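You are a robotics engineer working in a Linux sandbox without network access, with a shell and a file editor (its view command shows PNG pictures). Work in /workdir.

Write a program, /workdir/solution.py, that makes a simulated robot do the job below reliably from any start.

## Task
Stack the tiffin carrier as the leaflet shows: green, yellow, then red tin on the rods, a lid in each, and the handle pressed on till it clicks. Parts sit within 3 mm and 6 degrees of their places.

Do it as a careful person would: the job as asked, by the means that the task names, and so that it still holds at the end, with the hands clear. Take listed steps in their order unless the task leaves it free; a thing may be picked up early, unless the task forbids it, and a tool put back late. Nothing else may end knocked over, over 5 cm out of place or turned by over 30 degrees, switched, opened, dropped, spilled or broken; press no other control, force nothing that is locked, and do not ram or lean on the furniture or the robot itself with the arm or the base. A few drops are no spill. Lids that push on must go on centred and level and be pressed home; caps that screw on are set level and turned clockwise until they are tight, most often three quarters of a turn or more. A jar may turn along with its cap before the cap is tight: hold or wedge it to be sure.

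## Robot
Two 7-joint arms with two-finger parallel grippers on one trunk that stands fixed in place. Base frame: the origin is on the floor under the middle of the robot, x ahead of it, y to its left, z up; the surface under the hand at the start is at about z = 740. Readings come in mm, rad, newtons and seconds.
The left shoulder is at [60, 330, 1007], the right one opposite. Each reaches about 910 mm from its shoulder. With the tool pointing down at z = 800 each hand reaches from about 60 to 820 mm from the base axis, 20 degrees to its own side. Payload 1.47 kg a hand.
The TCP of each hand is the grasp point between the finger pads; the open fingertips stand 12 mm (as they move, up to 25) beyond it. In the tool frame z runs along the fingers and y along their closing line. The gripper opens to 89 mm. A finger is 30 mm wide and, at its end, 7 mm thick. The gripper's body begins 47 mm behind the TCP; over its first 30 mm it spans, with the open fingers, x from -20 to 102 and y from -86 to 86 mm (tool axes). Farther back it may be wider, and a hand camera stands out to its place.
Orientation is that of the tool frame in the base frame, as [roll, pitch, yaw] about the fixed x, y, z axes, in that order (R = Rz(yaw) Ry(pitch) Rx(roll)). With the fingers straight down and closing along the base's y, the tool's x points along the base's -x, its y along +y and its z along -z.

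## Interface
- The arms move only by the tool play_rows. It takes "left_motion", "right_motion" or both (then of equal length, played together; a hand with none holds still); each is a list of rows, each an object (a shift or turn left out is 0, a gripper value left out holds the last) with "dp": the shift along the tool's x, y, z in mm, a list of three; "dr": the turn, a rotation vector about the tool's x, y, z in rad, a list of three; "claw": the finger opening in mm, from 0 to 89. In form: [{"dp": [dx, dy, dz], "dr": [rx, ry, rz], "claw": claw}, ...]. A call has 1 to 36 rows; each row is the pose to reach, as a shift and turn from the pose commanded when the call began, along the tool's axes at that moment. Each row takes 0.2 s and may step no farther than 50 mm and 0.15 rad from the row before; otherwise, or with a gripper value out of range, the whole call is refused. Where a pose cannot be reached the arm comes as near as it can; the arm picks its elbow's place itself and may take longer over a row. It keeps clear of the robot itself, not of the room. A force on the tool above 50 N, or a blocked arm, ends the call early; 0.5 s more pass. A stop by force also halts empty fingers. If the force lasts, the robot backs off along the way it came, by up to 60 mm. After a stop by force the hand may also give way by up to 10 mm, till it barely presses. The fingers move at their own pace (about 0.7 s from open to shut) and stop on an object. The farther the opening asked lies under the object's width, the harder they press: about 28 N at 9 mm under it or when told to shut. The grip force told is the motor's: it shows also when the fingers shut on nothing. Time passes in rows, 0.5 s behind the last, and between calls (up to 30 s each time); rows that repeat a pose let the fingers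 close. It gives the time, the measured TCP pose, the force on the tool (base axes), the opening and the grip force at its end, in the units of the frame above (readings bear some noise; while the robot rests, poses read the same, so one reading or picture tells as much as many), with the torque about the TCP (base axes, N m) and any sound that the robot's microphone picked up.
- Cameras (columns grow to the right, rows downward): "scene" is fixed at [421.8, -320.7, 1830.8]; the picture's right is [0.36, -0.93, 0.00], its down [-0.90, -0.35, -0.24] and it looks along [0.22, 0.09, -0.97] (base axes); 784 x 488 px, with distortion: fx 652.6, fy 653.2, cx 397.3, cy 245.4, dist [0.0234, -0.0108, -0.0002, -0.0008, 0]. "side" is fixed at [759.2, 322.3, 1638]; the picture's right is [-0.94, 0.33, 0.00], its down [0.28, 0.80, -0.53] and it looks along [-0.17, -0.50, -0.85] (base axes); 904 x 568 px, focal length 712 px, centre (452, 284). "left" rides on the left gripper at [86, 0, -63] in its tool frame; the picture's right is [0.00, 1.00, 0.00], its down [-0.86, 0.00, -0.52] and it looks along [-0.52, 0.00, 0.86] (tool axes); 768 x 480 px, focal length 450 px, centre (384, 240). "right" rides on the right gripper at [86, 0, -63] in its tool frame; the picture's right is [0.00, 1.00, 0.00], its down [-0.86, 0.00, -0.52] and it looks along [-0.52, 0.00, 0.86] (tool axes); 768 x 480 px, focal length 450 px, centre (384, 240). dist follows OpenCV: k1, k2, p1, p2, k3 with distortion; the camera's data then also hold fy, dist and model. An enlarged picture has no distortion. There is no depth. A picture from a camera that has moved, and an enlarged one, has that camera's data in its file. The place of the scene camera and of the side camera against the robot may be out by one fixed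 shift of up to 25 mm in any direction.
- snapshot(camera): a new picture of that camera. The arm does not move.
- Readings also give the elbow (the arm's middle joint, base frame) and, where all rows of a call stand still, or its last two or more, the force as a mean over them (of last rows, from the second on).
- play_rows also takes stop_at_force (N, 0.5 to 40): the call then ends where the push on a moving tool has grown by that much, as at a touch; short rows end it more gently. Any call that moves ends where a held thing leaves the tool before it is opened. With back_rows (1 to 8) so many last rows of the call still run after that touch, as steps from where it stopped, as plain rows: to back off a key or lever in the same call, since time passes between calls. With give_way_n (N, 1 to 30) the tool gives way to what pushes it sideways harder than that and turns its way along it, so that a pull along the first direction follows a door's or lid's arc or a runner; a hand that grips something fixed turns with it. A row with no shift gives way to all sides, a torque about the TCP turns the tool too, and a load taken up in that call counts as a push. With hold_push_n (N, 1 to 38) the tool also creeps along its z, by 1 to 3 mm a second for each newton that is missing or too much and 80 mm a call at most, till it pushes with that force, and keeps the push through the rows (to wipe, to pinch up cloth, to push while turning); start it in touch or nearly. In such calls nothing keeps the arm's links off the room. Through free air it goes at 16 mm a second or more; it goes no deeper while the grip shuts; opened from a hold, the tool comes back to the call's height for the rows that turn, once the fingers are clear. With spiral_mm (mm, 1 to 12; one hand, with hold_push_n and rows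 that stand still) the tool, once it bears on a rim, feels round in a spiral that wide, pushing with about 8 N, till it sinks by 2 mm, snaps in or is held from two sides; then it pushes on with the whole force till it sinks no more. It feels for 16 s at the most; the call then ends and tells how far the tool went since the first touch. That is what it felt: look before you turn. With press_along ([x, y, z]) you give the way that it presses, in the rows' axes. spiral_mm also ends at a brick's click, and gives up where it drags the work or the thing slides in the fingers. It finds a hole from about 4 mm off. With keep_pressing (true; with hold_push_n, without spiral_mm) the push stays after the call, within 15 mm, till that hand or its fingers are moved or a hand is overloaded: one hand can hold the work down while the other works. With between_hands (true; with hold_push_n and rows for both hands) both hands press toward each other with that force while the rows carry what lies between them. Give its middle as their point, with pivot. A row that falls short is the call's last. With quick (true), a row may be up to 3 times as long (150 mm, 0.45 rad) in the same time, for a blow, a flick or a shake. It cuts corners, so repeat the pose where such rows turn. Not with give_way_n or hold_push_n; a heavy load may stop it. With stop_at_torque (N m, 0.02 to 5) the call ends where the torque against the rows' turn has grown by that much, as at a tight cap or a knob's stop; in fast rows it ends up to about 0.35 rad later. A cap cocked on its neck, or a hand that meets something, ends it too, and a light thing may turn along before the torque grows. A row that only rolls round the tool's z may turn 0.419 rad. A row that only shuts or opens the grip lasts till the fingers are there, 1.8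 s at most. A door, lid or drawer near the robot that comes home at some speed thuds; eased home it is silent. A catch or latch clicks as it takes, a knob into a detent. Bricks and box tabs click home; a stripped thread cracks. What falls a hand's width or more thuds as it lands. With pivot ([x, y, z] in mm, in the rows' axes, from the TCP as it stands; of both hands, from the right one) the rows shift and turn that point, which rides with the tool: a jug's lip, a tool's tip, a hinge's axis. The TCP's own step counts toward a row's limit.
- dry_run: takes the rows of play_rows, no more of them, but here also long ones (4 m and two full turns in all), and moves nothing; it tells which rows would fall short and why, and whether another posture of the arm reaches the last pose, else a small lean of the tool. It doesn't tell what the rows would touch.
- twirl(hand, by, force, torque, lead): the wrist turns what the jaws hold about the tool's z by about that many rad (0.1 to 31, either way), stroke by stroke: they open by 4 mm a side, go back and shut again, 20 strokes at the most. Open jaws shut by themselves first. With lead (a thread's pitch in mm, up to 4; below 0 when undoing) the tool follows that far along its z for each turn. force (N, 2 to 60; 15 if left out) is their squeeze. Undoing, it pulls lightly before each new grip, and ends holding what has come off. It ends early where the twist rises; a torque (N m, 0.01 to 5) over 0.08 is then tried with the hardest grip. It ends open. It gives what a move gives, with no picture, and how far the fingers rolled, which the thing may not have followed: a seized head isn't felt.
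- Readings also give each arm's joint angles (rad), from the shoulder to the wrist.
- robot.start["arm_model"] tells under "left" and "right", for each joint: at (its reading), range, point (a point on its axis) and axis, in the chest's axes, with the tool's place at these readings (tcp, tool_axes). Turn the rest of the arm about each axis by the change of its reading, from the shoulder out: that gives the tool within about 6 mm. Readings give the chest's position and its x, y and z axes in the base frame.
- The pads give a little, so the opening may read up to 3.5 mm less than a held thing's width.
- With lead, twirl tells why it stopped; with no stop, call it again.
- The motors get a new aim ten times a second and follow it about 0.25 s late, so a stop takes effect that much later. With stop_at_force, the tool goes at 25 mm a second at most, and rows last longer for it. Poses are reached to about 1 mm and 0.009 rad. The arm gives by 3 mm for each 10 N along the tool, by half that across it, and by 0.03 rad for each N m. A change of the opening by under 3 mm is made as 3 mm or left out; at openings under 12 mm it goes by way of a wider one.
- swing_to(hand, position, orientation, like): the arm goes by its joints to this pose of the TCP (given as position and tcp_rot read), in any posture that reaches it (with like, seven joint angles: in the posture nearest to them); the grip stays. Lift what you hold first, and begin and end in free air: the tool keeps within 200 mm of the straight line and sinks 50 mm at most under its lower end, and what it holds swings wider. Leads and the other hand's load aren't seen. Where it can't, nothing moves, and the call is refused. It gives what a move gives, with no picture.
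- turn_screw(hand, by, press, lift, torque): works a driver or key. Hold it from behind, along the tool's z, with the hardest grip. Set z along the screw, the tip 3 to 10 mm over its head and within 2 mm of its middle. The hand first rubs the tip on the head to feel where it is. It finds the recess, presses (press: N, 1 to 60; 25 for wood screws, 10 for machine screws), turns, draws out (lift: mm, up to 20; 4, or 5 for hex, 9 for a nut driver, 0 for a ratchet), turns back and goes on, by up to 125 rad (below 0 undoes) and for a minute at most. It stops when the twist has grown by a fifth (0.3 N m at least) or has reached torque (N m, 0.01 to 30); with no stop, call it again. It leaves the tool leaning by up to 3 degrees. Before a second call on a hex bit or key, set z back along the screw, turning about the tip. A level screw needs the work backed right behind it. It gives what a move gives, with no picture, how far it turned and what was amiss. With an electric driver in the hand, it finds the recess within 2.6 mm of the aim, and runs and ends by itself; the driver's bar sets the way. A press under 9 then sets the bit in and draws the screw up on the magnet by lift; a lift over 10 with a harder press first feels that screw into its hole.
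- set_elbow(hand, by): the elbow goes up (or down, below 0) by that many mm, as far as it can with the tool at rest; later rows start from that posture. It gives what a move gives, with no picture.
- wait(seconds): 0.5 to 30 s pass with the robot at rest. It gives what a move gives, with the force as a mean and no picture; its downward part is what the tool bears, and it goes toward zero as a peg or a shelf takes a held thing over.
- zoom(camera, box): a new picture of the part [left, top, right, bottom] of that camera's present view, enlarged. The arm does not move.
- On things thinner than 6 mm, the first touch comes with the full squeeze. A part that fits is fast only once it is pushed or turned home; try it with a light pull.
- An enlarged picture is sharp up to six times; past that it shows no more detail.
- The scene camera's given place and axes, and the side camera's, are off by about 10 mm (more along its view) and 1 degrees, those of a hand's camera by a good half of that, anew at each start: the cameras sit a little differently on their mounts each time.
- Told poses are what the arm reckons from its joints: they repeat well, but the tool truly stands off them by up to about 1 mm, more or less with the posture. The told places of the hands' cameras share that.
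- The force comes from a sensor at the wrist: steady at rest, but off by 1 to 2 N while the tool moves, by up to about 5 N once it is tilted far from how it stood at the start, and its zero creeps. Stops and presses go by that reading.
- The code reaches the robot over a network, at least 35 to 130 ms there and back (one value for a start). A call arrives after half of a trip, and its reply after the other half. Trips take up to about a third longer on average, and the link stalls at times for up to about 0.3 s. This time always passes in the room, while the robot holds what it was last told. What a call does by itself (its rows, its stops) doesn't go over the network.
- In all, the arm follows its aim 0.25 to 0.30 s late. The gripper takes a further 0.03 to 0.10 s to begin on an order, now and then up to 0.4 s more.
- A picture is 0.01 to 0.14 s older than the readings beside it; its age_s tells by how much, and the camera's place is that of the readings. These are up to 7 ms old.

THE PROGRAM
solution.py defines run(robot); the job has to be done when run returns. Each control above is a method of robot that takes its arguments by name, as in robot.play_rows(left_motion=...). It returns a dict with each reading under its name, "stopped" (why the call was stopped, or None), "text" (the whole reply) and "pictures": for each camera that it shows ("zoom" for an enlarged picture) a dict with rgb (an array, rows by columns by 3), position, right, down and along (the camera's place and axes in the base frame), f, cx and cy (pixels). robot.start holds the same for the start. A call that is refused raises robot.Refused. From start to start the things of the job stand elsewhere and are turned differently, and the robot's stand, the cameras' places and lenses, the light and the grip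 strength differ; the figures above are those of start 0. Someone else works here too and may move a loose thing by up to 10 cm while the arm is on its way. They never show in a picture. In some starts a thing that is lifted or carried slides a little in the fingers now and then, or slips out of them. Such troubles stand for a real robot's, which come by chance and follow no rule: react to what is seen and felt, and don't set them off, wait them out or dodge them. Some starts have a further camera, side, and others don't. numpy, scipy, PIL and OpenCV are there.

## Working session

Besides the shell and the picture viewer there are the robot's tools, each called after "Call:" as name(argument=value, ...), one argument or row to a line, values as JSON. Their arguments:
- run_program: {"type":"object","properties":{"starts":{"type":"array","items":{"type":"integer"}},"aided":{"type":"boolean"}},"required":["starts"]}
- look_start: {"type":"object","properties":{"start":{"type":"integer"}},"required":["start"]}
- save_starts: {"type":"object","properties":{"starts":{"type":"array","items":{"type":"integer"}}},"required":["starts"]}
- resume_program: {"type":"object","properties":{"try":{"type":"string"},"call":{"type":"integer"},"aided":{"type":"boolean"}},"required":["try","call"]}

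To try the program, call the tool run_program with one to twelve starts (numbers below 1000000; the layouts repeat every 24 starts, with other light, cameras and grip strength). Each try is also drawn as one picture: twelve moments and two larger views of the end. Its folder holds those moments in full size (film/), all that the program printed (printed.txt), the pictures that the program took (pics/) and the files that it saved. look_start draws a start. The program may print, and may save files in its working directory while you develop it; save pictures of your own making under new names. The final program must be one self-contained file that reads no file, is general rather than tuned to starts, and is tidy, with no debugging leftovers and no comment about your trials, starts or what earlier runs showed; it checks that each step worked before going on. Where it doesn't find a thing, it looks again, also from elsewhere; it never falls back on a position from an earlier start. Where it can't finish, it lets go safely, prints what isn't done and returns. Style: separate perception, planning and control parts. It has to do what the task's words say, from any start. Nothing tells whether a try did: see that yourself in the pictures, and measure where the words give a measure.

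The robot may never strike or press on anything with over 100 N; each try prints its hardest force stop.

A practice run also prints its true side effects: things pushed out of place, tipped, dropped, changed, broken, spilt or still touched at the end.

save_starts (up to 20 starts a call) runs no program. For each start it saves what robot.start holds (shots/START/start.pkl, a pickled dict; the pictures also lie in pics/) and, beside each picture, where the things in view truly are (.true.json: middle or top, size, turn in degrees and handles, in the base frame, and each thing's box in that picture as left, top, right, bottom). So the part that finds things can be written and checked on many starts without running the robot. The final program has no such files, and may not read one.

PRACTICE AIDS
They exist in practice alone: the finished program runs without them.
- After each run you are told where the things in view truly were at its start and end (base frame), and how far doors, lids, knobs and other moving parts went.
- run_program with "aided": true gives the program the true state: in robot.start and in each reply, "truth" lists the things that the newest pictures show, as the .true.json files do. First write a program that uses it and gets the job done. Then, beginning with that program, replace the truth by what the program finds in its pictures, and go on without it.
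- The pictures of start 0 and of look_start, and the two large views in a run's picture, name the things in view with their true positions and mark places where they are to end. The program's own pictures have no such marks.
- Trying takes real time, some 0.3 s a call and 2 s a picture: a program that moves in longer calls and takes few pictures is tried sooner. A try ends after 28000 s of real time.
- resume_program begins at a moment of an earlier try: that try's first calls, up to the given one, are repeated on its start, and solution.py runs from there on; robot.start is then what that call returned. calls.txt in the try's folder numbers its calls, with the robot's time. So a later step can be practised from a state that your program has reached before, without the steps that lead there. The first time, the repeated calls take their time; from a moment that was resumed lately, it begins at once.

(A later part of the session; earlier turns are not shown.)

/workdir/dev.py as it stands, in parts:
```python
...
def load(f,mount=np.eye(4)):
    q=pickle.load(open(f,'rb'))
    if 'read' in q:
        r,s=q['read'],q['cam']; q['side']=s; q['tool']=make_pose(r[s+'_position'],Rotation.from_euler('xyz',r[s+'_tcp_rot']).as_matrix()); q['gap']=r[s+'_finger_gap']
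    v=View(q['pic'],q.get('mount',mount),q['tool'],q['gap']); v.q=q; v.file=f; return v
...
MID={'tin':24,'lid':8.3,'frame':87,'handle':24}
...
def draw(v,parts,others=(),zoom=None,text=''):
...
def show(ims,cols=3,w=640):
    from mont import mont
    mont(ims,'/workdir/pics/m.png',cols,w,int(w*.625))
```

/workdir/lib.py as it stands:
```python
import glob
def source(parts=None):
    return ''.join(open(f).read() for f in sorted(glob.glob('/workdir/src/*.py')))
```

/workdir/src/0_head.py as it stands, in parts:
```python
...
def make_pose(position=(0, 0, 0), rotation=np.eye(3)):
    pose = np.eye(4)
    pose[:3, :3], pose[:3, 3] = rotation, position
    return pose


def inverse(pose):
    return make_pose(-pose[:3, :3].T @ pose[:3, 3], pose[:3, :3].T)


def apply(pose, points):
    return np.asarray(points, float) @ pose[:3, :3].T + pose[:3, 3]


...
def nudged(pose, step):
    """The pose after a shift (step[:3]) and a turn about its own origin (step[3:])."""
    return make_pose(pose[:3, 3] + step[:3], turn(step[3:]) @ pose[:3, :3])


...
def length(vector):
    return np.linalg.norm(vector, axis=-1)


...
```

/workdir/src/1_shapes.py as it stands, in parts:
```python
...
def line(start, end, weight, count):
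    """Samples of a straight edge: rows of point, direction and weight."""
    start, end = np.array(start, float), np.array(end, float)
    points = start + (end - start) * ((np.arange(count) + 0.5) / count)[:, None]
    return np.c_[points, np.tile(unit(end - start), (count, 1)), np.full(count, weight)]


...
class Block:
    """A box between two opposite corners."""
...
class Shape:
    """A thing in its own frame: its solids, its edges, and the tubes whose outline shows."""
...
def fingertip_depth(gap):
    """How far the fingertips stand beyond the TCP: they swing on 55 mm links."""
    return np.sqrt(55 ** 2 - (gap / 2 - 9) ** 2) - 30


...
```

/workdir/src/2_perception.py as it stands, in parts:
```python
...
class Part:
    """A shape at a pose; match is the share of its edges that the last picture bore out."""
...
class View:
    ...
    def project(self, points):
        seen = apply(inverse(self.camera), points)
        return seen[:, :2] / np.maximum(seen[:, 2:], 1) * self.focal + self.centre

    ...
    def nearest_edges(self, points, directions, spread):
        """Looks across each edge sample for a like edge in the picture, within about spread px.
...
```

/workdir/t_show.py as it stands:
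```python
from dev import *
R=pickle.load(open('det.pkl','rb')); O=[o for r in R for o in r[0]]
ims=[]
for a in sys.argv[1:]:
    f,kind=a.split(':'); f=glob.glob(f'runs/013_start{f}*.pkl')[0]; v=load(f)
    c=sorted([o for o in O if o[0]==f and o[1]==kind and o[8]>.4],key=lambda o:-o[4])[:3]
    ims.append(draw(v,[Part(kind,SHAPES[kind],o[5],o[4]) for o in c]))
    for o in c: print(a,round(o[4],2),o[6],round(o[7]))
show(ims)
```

```bash
cd /workdir && cat > t_mount.py <<'E'
from dev import *
R=pickle.load(open('det.pkl','rb')); O=[o for r in R for o in r[0]]
M={}
for d in sorted(glob.glob('runs/013_*')):
    for side in ('left','right'):
        V={f:load(f) for f in glob.glob(d+'/*.pkl')}
        obs=[(V[o[0]].told,inverse(V[o[0]].told)@o[5]@make_pose(Z*MID[o[1]]),np.array(o[10])) for o in O if o[0] in V and V[o[0]].q['side']==side and o[4]>.78 and o[8]>.7 and o[1] in('tin','lid') and length(o[6])<25]
        def res(x):
            m=nudged(np.eye(4),x); return np.concatenate([np.r_[(t@m@s)[:3,3]-c,(t@m@s)[:2,2]*100] for t,s,c in obs])
        r=least_squares(res,np.zeros(6),loss='soft_l1'); M[d,side]=nudged(np.eye(4),r.x)
        print(d[9:],side,len(obs),r.x[:3],r.x[3:]/DEGREE,'rms',np.sqrt((r.fun.reshape(-1,5)**2).mean(0)), [v.focal for v in V.values() if v.q['side']==side][0])
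pickle.dump(M,open('mounts.pkl','wb'))
E
python3 t_mount.py; python3 t_show.py 8/09:tin 3/02:tin 11/01:tin 11/07:lid 8/01:lid 8/08:lid
```

```text
start1 left 4 [ 0.78  2.33 14.25] [-0.12  0.14  0.31] rms [0.36 0.27 0.48 0.32 0.34] 449.7
start1 right 12 [0.18 1.41 1.06] [ 0.24  0.09 -0.51] rms [0.41 0.76 0.57 0.39 0.53] 449.7
start11 left 1 [ 0.36 -6.92 18.02] [-0.06 -0.68 -0.26] rms [0. 0. 0. 0. 0.] 449.7
start11 right 10 [-1.52 -3.07  8.01] [ 0.67  0.26 -0.2 ] rms [0.47 1.4  1.82 0.52 0.89] 449.7
start14 left 6 [-4.39  3.35 -3.34] [ 0.16  0.06 -0.19] rms [0.32 0.47 0.39 0.85 0.23] 449.7
start14 right 9 [-4.86 -4.09 -6.07] [-0.32  0.02  0.65] rms [0.54 0.81 0.9  0.29 0.37] 449.7
start16 left 6 [-9.35 -4.43 13.08] [-0.46  0.31  0.02] rms [0.81 1.69 2.91 0.92 2.01] 449.7
start16 right 9 [-7.48 -0.86 -3.09] [ 0.22 -0.19 -0.68] rms [0.35 0.51 0.73 0.66 0.71] 449.7
start18 left 5 [-0.28  2.54 -2.27] [ 0.49 -0.46 -0.51] rms [0.38 0.43 0.53 0.67 0.15] 449.7
start18 right 10 [ 1.05 -1.3   4.37] [-0.05 -0.33  0.47] rms [0.27 0.4  0.48 0.4  0.68] 449.7
start19 left 5 [-3.58  3.19 -0.03] [-0.33 -0.16 -0.24] rms [0.09 0.33 0.38 0.18 0.32] 449.7
start19 right 10 [-2.42  0.36  1.  ] [-0.09 -0.53 -0.29] rms [0.36 0.38 0.5  0.4  0.5 ] 449.7
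start20 left 7 [ 1.88 -1.97  7.15] [0.41 0.37 0.23] rms [0.37 0.26 0.56 0.74 0.68] 449.7
start20 right 10 [ 5.61 -1.73 -4.55] [0.33 0.28 0.07] rms [0.45 0.45 1.03 0.42 0.39] 449.7
start23 left 5 [ 1.76 -0.82 -2.15] [ 0.37 -0.12 -0.02] rms [0.12 0.26 0.34 0.28 0.37] 449.7
start23 right 12 [-3.29  1.69  1.24] [ 0.21 -0.2   0.25] rms [0.61 0.64 0.86 0.42 0.73] 449.7
start3 left 9 [ 1.03 -2.14 -0.19] [-0.29  0.49  0.34] rms [1.27 1.16 1.39 0.37 0.31] 449.7
start3 right 8 [ 0.61  0.75 14.65] [-0.43  0.65 -0.24] rms [1.4  2.09 2.17 0.9  1.52] 449.7
start4 left 5 [-2.76 -1.33  2.19] [0.47 0.54 0.29] rms [0.28 0.21 0.48 0.63 0.28] 449.7
start4 right 16 [-2.39 -7.53 -0.78] [-0.18  0.2  -0.2 ] rms [0.36 1.19 0.71 0.3  0.52] 449.7
start7 left 6 [-2.92 -2.31  6.62] [ 0.09  0.29 -0.18] rms [0.2  0.2  0.3  0.57 0.63] 449.7
start7 right 8 [1.47 0.72 3.33] [ 0.23 -0.13 -0.25] rms [0.39 0.54 1.01 0.55 0.43] 449.7
start8 left 2 [-3.31 -6.8  19.81] [ 0.78 -0.39 -0.37] rms [0.23 0.08 0.28 0.52 0.3 ] 449.7
start8 right 9 [-1.45  2.26 -3.96] [-0.28 -0.52  0.94] rms [1.46 3.07 1.56 0.26 0.9 ] 449.7
8/09:tin 0.44 [  0.97  -4.8  -19.56] -16
8/09:tin 0.27 [-187.61   80.72   -6.53] 88
8/09:tin 0.2 [-275.05  119.68    0.83] 72
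3/02:tin 0.77 [8.75 1.56 1.59] 0
3/02:tin 0.65 [6.6  8.82 7.21] 0
3/02:tin 0.43 [ 179.6  -102.48   -0.63] 25
11/01:tin 0.7 [-5.11 -6.9   8.08] 0
11/01:tin 0.5 [ -58.09 -182.41    4.2 ] -57
11/07:lid 0.92 [-1.95 -0.85  9.19] 0
11/07:lid 0.47 [-2.39 -2.83 -6.6 ] 0
11/07:lid 0.34 [-164.92   39.63    0.41] 0
8/01:lid 0.53 [-6.23  1.9   6.17] 0
8/01:lid 0.47 [-236.08   42.69    5.4 ] 0
8/01:lid 0.32 [-224.89  294.89   -1.13] 0
8/08:lid 0.54 [-4.98 -4.78  5.94] 0
8/08:lid 0.45 [-8.55 14.15 -7.1 ] 0
8/08:lid 0.36 [-239.4    44.82    2.05] 0
```

View /workdir/pics/m.png

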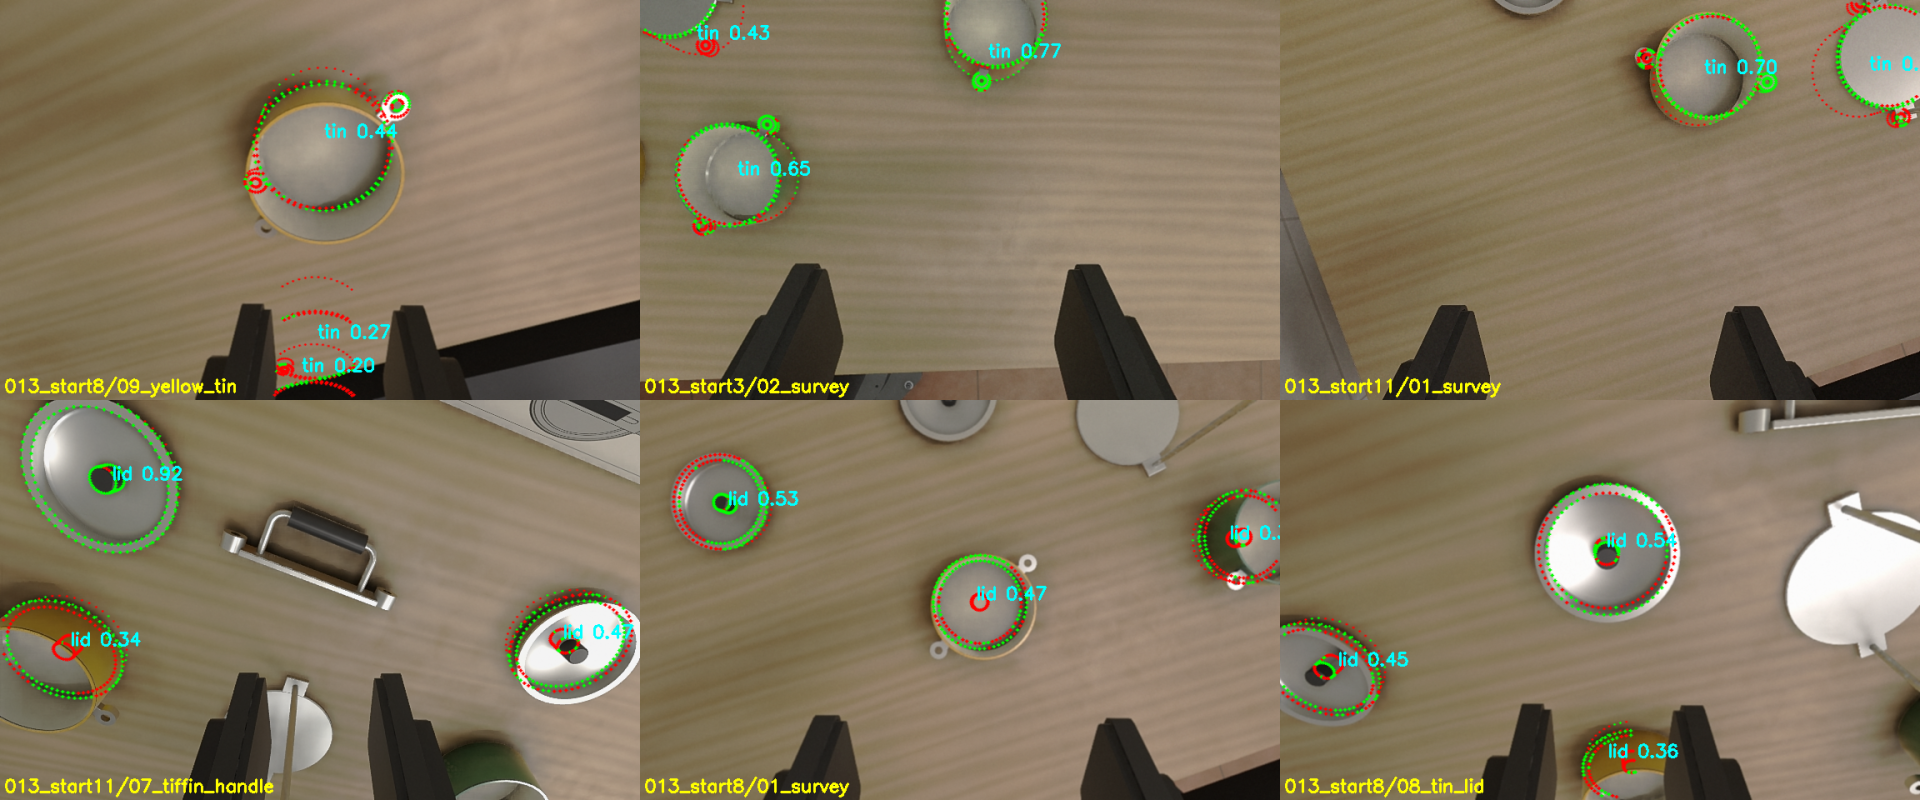

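```bash
cd /workdir && cat > t_fing.py <<'E'
from dev import *
M=pickle.load(open('mounts.pkl','rb'))
good=[(1,'right'),(14,'left'),(14,'right'),(16,'right'),(18,'left'),(18,'right'),(19,'left'),(19,'right'),(20,'left'),(20,'right'),(23,'left'),(23,'right'),(4,'left'),(7,'left'),(7,'right')]
V=[]
for k,(s,side) in enumerate(good):
    d=f'runs/013_start{s}'; vs=[v for v in (load(f,M[d,side]) for f in sorted(glob.glob(d+'/*.pkl'))) if v.q['side']==side]
    V+=[(k,v) for v in vs[:3]]
D=dict(px=16,py0=2,py1=7,pz=0,rx=8,ry=14,rz=9,dy=0,dz=1,dx=15)
def edges(d,gap):
    t=fingertip_depth(gap); g=gap/2; E=[]
    for s in (-1,1):
        P=lambda x,y,z:(x,s*(g+y),t-z)
        E+=[line(P(d['px'],2.7,d['pz']),P(d['px'],6.3,d['pz']),1,6),line(P(d['px'],d['py1'],1),P(d['px'],d['py1'],11),1,10),
            line(P(d['rx'],10,d['rz']),P(d['rx'],13,d['rz']),1,5),line(P(d['rx'],d['ry'],10),P(d['rx'],d['ry'],28),1,12),
            line(P(14,d['dy'],d['dz']),P(-14,d['dy'],d['dz']),1,14),line(P(-d['dx'],d['dy'],2),P(-d['dx'],d['dy'],18),1,12)]
    return np.vstack(E)
keys=[k for k in D if k not in('px','py0')]; off=np.zeros((len(good),3))
for sig in (8,6,5,4,3,3,2,2,2,1.5,1.5,1.5):
    N=len(keys)+off.size; A=np.zeros((N,N)); b=np.zeros(N); res=[]
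    for k,v in V:
        T=v.q['tool']; e=edges(D,v.q['gap']); P=apply(T,e[:,:3]+off[k]); uv=v.project(P); n,d,w=v.nearest_edges(P,e[:,3:6]@T[:3,:3].T,sig); w=w*(uv[:,1]<475)
        J=np.zeros((len(e),N)); f=lambda Q:((v.project(apply(T,Q))-uv)*n).sum(1)/1e-3
        for j,key in enumerate(keys): J[:,j]=f(edges({**D,key:D[key]+1e-3},v.q['gap'])[:,:3]+off[k])
        for j in range(3): J[:,len(keys)+3*k+j]=f(e[:,:3]+off[k]+1e-3*np.eye(3)[j])
        A+=J.T@(J*w[:,None]); b+=J.T@(w*d); res.append((w.mean(),np.sqrt((w*d*d).sum()/w.sum())))
    A+=np.diag([.3]*len(keys)+[3]*off.size); b[len(keys):]-=3*off.ravel(); x=np.linalg.solve(A,b)
    for j,key in enumerate(keys): D[key]+=x[j]
    off+=x[len(keys):].reshape(-1,3)
print({k:round(float(x),2) for k,x in D.items()}); print(off.T); print(np.array(res).T)
ims=[]
for k,v in [V[0],V[1],V[3],V[5]]:
    p=Part('f',Shape([Block((0,0,500),(1,1,501))],[edges(D,v.q['gap'])]),v.q['tool']@make_pose(off[k])); v.fingers=p
    ims.append(draw(v,[p],zoom=p))
show(ims,2,768)
E
python3 t_fing.py
```

```text
{'px': 16.0, 'py0': 2.0, 'py1': 6.97, 'pz': 2.29, 'rx': 7.64, 'ry': 14.09, 'rz': 10.97, 'dy': 0.14, 'dz': 0.89, 'dx': 14.83}
[[-0.83 -1.3   0.32  0.14 -0.46 -1.74 -0.42 -0.65  0.11 -1.06 -0.33 -0.62  0.28 -0.46  0.27]
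 [-0.98 -0.52  0.   -1.35 -0.46 -0.51 -0.27 -0.63  0.51 -0.58  0.59  0.34  1.3   0.21  1.7 ]
 [-0.2   0.43 -0.51 -0.59  0.09  0.11  0.24  0.24 -0.2   0.34  0.26 -0.17  0.32 -0.08 -0.28]]
[[0.87 0.91 0.95 0.91 0.88 0.93 0.92 0.95 0.91 0.9  0.94 0.94 0.88 0.91 0.95 0.91 0.95 0.89 0.85 0.91 0.93 0.91 0.91 0.94 0.89 0.94 0.93 0.87 0.94 0.88 0.88 0.88 0.9  0.89 0.94 0.92 0.9  0.94 0.95
  0.87 0.94 0.91 0.92 0.94 0.95]
 [0.8  0.7  0.3  0.49 0.83 0.77 0.29 0.29 0.46 0.51 0.63 0.6  1.01 0.68 0.65 0.5  0.26 0.66 0.99 0.56 0.54 0.55 0.53 0.29 0.35 0.4  0.29 0.84 0.3  0.76 0.83 1.14 0.81 0.51 0.65 0.39 0.4  0.43 0.41
  0.44 0.31 0.61 0.54 0.39 0.4 ]]
```

View /workdir/pics/m.png

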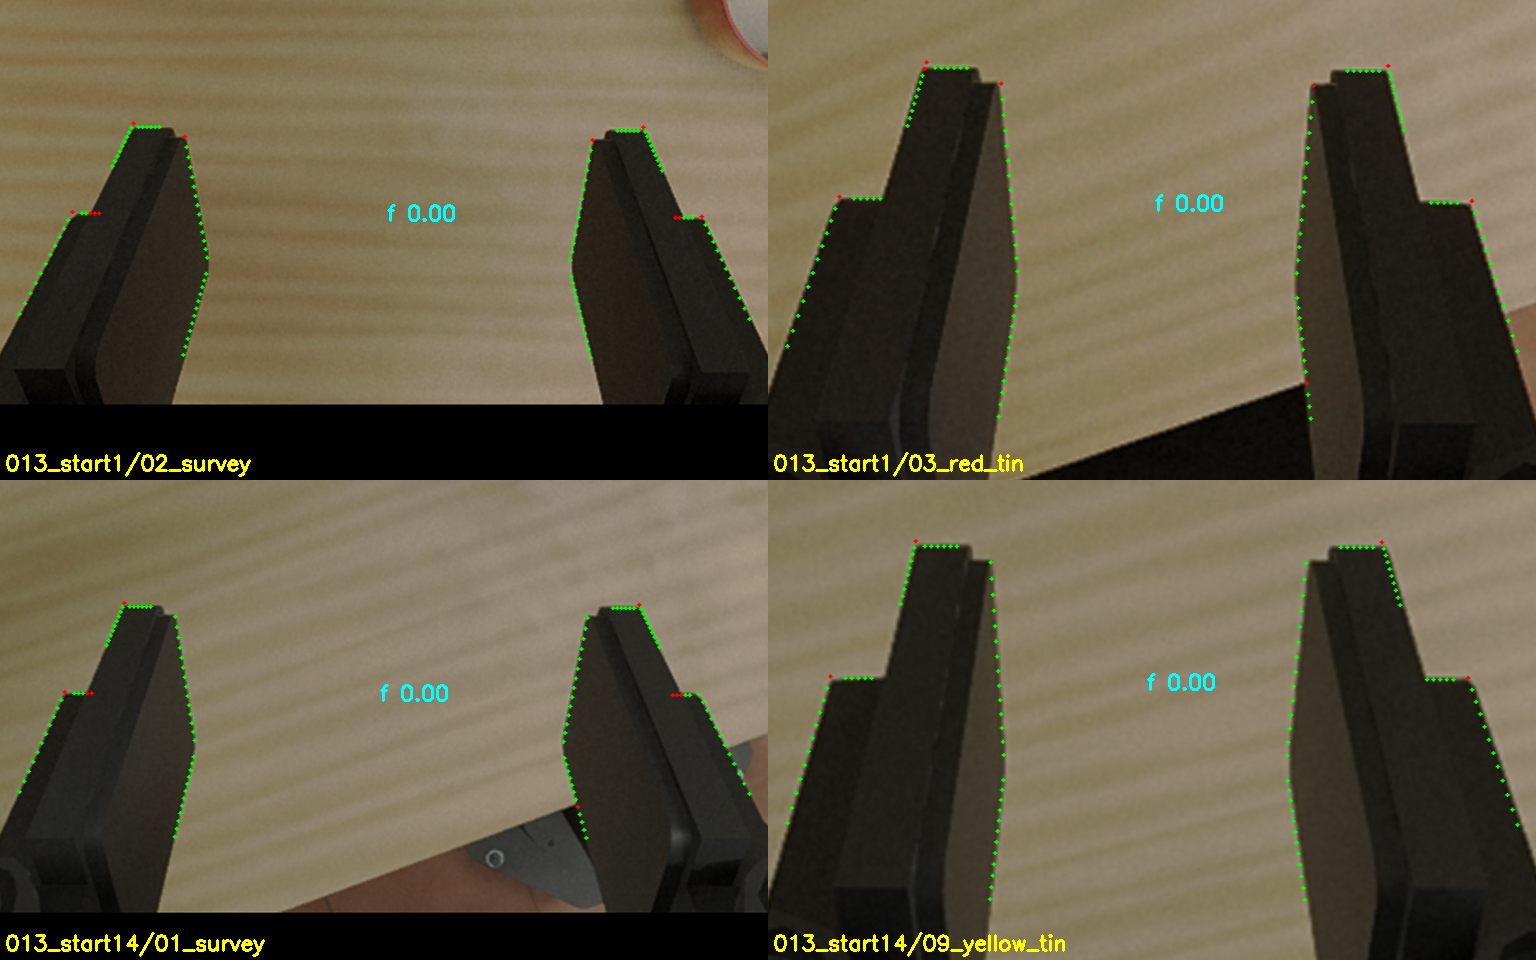

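```bash
cd /workdir && ls && wc -l src/*.py && cat src/0_head.py src/1_shapes.py
```

```text
__pycache__
an.py
corr0_right.pkl
ctl.py
det.pkl
dev.py
devlib.py
dims.py
dims2.py
grid.py
lib.py
mont.py
mounts.pkl
old_head.py
old_shapes.py
pics
pk.py
runs
shots
solution.py
src
start0
t_det.py
t_fing.py
t_mount.py
t_show.py
topdown.py
truthlib.py
  103 src/0_head.py
  204 src/1_shapes.py
  239 src/2_perception.py
   62 src/3a_arm.py
  106 src/4_control.py
  714 total
"""Stacks a tiffin carrier: green, yellow and red tin on the rods, a lid in each, the handle on top.

Lengths are in mm, angles in rad and forces in N. A pose is a 4 x 4 matrix, in the base frame
unless it says otherwise. The file has these parts: geometry, shapes, perception, planning,
control, and the job, which ties them together.
"""
import itertools
from dataclasses import dataclass
from functools import lru_cache

import cv2
import numpy as np
from scipy.ndimage import maximum_filter
from scipy.optimize import least_squares
from scipy.sparse.csgraph import dijkstra
from scipy.spatial.transform import Rotation

# ========================================================================================= geometry

X, Y, Z = np.eye(3)
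DEGREE = np.pi / 180
DOWN = np.diag([1.0, -1.0, -1.0])


def turn(vector):
    """The rotation matrix of a rotation vector."""
    return cv2.Rodrigues(np.asarray(vector, float))[0]


def turn_vector(matrix):
    return Rotation.from_matrix(matrix[:3, :3]).as_rotvec()


def make_pose(position=(0, 0, 0), rotation=np.eye(3)):
    pose = np.eye(4)
    pose[:3, :3], pose[:3, 3] = rotation, position
    return pose


def inverse(pose):
    return make_pose(-pose[:3, :3].T @ pose[:3, 3], pose[:3, :3].T)


def apply(pose, points):
    return np.asarray(points, float) @ pose[:3, :3].T + pose[:3, 3]


def shifted(pose, shift):
    return make_pose(pose[:3, 3] + shift, pose[:3, :3])


def at_height(pose, height):
    return shifted(pose, Z * (height - pose[2, 3]))


def nudged(pose, step):
    """The pose after a shift (step[:3]) and a turn about its own origin (step[3:])."""
    return make_pose(pose[:3, 3] + step[:3], turn(step[3:]) @ pose[:3, :3])


def difference(pose, other):
    """The step that nudges other into pose."""
    return np.r_[pose[:3, 3] - other[:3, 3], turn_vector(pose[:3, :3] @ other[:3, :3].T)]


def length(vector):
    return np.linalg.norm(vector, axis=-1)


def unit(vector):
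    return vector / np.maximum(length(vector), 1e-9)[..., None]


def apart(pose, other):
    """How far two poses are from each other as seen from above."""
    return length(pose[:2, 3] - other[:2, 3])


def wrap(angle):
    return (angle + np.pi) % (2 * np.pi) - np.pi


def bearing(vector):
    return np.arctan2(vector[1], vector[0])


def heading(angle):
    return np.array([np.cos(angle), np.sin(angle), 0.0])


def tool_pose(position, yaw, lean=(0.0, 0.0)):
    """A tool that points down with its x along yaw, and then leans about its own x and y."""
    return make_pose(position, turn(Z * yaw) @ DOWN @ turn([*lean, 0.0]))


def yaw_and_lean(tool):
    """The inverse of tool_pose."""
    axis = np.array([tool[1, 2], -tool[0, 2], 0.0])
    lean = unit(axis) * np.arctan2(length(axis), -tool[2, 2])
    upright = turn(-lean) @ tool[:3, :3]
    return bearing(upright[:, 0]), (upright.T @ lean)[:2]


# =========================================================================================== shapes
# Each part has its origin under its middle, its z up and its x along the line through the rods.

TABLE = 740.0
ROD_X, ROD_HEIGHT, BASE_RADIUS, BASE_HEIGHT = 63.5, 174.0, 56.0, 5.0
RADIUS, TIN_HEIGHT, TIER, EAR_LOW, EAR_HIGH = 52.0, 48.2, 50.0, 29.8, 37.0
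LID_HEIGHT, LID_PLUG, LID_FLOOR, KNOB_RADIUS = 16.8, 15.0, 2.0, 9.0
GRIP_HEIGHT, GRIP_RADIUS, BAR_HALF_WIDTH, LYING_ROLL = 40.0, 7.7, 11.7, 96 * DEGREE
SHARP, FAINT = 1.0, 0.3


def line(start, end, weight, count):
    """Samples of a straight edge: rows of point, direction and weight."""
    start, end = np.array(start, float), np.array(end, float)
    points = start + (end - start) * ((np.arange(count) + 0.5) / count)[:, None]
    return np.c_[points, np.tile(unit(end - start), (count, 1)), np.full(count, weight)]


def ring(centre, radius, weight, count, plane=(X, Y)):
    """Samples of a round edge."""
    angles = ((np.arange(count) + 0.5) * 2 * np.pi / count)[:, None]
    out = np.cos(angles) * plane[0] + np.sin(angles) * plane[1]
    forward = np.cos(angles) * plane[1] - np.sin(angles) * plane[0]
    return np.c_[np.array(centre) + radius * out, forward, np.full(count, weight)]


class Tube:
    """A cylinder from start to end, hollow where it has a bore."""

    def __init__(self, start, end, radius, bore=0.0):
        self.start, self.end = np.array(start, float), np.array(end, float)
        self.radius, self.bore = radius, bore
        self.axis, self.height = unit(self.end - self.start), length(self.end - self.start)

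    def hides(self, points, rays):
        """Which of the rays that leave the points run through this solid."""
        skin = 0.2
        along, speed = (points - self.start) @ self.axis, rays @ self.axis + 1e-9
        ends = np.array([skin - along, self.height - skin - along]) / speed
        offset = points - self.start - along[:, None] * self.axis
        drift = rays - speed[:, None] * self.axis
        square = (drift * drift).sum(1) + 1e-12
        middle = -(offset * drift).sum(1) / square
        miss = (offset * offset).sum(1) - middle ** 2 * square

        def inside(radius):
            half = np.sqrt(np.maximum(radius ** 2 - miss, 0) / square)
            enter = np.maximum(np.maximum(ends.min(0), middle - half), 0)
            return np.maximum(np.minimum(ends.max(0), middle + half) - enter, 0)

        return inside(self.radius - skin) - (inside(self.bore + skin) if self.bore else 0) > 0.01

    def distance(self, points):
        along = (points - self.start) @ self.axis
        out = length(points - self.start - along[:, None] * self.axis)
        return np.hypot(np.maximum(np.maximum(out - self.radius, self.bore - out), 0),
                        np.maximum(np.maximum(-along, along - self.height), 0))

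    def outline(self, eye, weight, count):
        """Samples of the two straight edges that an eye sees along the sides."""
        side = eye - self.start - ((eye - self.start) @ self.axis) * self.axis
        angle = np.arccos(min(self.radius / max(length(side), 1e-6), 1.0))
        offsets = [self.radius * turn(self.axis * way) @ unit(side) for way in (angle, -angle)]
        return np.vstack([line(self.start + off, self.end + off, weight, count) for off in offsets])


class Block:
    """A box between two opposite corners."""

    def __init__(self, corner, opposite):
        self.low, self.high = np.minimum(corner, opposite), np.maximum(corner, opposite)

    def hides(self, points, rays):
        skin = 0.2
        planes = np.array([self.low + skin - points, self.high - skin - points]) / (rays + 1e-9)
        return planes.max(0).min(1) > np.maximum(planes.min(0).max(1), 0)

    def distance(self, points):
        return length(np.maximum(np.maximum(self.low - points, points - self.high), 0))


class Shape:
    """A thing in its own frame: its solids, its edges, and the tubes whose outline shows."""

    def __init__(self, solids, edges=(), outlines=()):
        self.solids, self.outlines = list(solids), list(outlines)
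        self.edges = np.vstack([np.empty((0, 7)), *edges])
        sides = [tube.outline(1000 * (X + Y), *how) for tube, *how in self.outlines]
        self.points = np.vstack([self.edges, *sides])[:, :3]

    def __add__(self, other):
        return Shape(self.solids + other.solids, [self.edges, other.edges],
                     self.outlines + other.outlines)

    def hides(self, points, eye):
        rays = unit(eye - points)
        return np.any([solid.hides(points, rays) for solid in self.solids], axis=0)

    def edges_seen_from(self, eye):
        edges = np.vstack([self.edges] + [tube.outline(eye, *how) for tube, *how in self.outlines])
        return edges[~self.hides(edges[:, :3], eye)]

    def distance(self, points):
        return min(solid.distance(points).min(initial=np.inf) for solid in self.solids)


def upright_tube(x, low, high, radius, bore=0.0):
    return Tube((x, 0, low), (x, 0, high), radius, bore)


def tin_shape(foot=0.0, covered=False):
    """A tin with its foot at this height; where it is covered, a lid hides its rim."""
    rim, bore, ear, hole = foot + TIN_HEIGHT, 49.8, 8.85, 4.0
    wall = upright_tube(0, foot + 2.3, rim, RADIUS, bore)
    solids = [wall, upright_tube(0, foot, foot + 3, bore + 0.5)]
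    edges = [ring(wall.start, RADIUS, FAINT, 48)]
    if covered:
        solids.append(upright_tube(0, rim, foot + TIER, RADIUS + 1.5))
    else:
        edges += [ring(Z * rim, RADIUS, SHARP, 60), ring(Z * rim, bore, SHARP, 60)]
    for x in (-ROD_X, ROD_X):
        eye = upright_tube(x, foot + EAR_LOW, foot + EAR_HIGH, ear, hole)
        solids += [eye, Block((0.82 * x, -4, eye.start[2]), (0.89 * x, 4, eye.end[2] + 0.3))]
        edges += [ring(eye.end, ear, SHARP, 24), ring(eye.end, hole, SHARP, 16),
                  ring(eye.start, ear, FAINT, 24)]
    return Shape(solids, edges, [(wall, FAINT, 10)])


def lid_shape():
    plug, bore = 48.3, 45.9
    knob = upright_tube(0, LID_FLOOR, 14.5, KNOB_RADIUS)
    flange = upright_tube(0, LID_PLUG, LID_HEIGHT, RADIUS, bore)
    solids = [knob, flange, upright_tube(0, 0, LID_HEIGHT, plug, bore),
              upright_tube(0, 0, LID_FLOOR, plug)]
    edges = [ring(flange.end, RADIUS, SHARP, 60), ring(flange.end, bore, SHARP, 60),
             ring(flange.start, RADIUS, FAINT, 48), ring(0 * Z, plug, FAINT, 48),
             ring(knob.start, KNOB_RADIUS, SHARP, 30), ring(knob.end, KNOB_RADIUS, SHARP, 30)]
    return Shape(solids, edges, [(knob, SHARP, 6)])


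def frame_shape():
    tab_x, tab_y, top = 72.0, 11.0, BASE_HEIGHT
    solids = [upright_tube(0, 0, top, BASE_RADIUS), Block((-tab_x, -tab_y, 0), (tab_x, tab_y, top))]
    edges = [ring(Z * top, BASE_RADIUS, SHARP, 60), ring(0 * Z, BASE_RADIUS, FAINT, 60)]
    outlines = []
    for end in (-1, 1):
        rod = upright_tube(end * ROD_X, top, ROD_HEIGHT - 3, 3.0)
        solids.append(rod)
        outlines.append((rod, FAINT, 36))
        edges += [ring(rod.end, rod.radius, FAINT, 24),
                  line((end * tab_x, -tab_y, top), (end * tab_x, tab_y, top), SHARP, 8)]
        edges += [line((end * BASE_RADIUS, y, top), (end * tab_x, y, top), SHARP, 6)
                  for y in (-tab_y, tab_y)]
    return Shape(solids, edges, outlines)


def handle_shape():
    bar_x, bar_y, bar_z = 56.4, BAR_HALF_WIDTH, 5.0
    grip = Tube((-30, 0, GRIP_HEIGHT), (30, 0, GRIP_HEIGHT), GRIP_RADIUS)
    solids = [grip, Block((-bar_x, -bar_y, 0), (bar_x, bar_y, bar_z))]
    edges, outlines = [], [(grip, SHARP, 16)]
    for end in (-1, 1):
        bush = upright_tube(end * ROD_X, 0, 12, 9.0, 3.4)
        post = upright_tube(end * 42.4, bar_z, 30, 2.8)
        solids += [bush, post, Tube((end * 30, 0, GRIP_HEIGHT), (end * 42, 0, 38), 2.8)]
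        outlines += [(bush, FAINT, 5), (post, SHARP, 6)]
        edges += [ring((end * 30, 0, GRIP_HEIGHT), GRIP_RADIUS, SHARP, 12, (Y, Z)),
                  ring(bush.start, bush.radius, FAINT, 20), ring(bush.end, bush.radius, SHARP, 20),
                  ring(bush.end, bush.bore, SHARP, 12)]
        edges += [line((-bar_x, end * bar_y, z), (bar_x, end * bar_y, z), SHARP, 16)
                  for z in (0, bar_z)]
    return Shape(solids, edges, outlines)


def fingertip_depth(gap):
    """How far the fingertips stand beyond the TCP: they swing on 55 mm links."""
    return np.sqrt(55 ** 2 - (gap / 2 - 9) ** 2) - 30


def fingers_shape(gap, margin=0.0):
    tip, inner, solids = fingertip_depth(gap), gap / 2, []
    for side in (-1, 1):
        for half_width, thickness, front in ((16, 7, tip), (8, 14, tip - 9), (14, 26, tip - 41)):
            solids.append(Block((-half_width - margin, side * (inner - margin), -47),
                                (half_width + margin, side * (inner + thickness + margin),
                                 front + margin)))
    return Shape(solids)


@lru_cache(maxsize=None)
def gripper_shape(gap):
    """Fingers, knuckles, housing, connector box, camera, its stalk and the wrist (tool frame)."""
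    knuckles = 52 + gap / 2
    return fingers_shape(gap) + Shape([
        Block((-14, -knuckles, -80), (14, knuckles, -28)), Block((-30, -53, -150), (30, 53, -47)),
        Block((-56, -16, -122), (-30, 16, -80)), Block((72, -13, -102), (108, 13, -60)),
        Block((30, -7, -128), (80, 7, -88)), upright_tube(0, -150, -75, 38),
        upright_tube(0, -290, -150, 48)])


FRAME = frame_shape()
SHAPES = {"tin": tin_shape(), "lid": lid_shape(), "handle": handle_shape(), "frame": FRAME}
```

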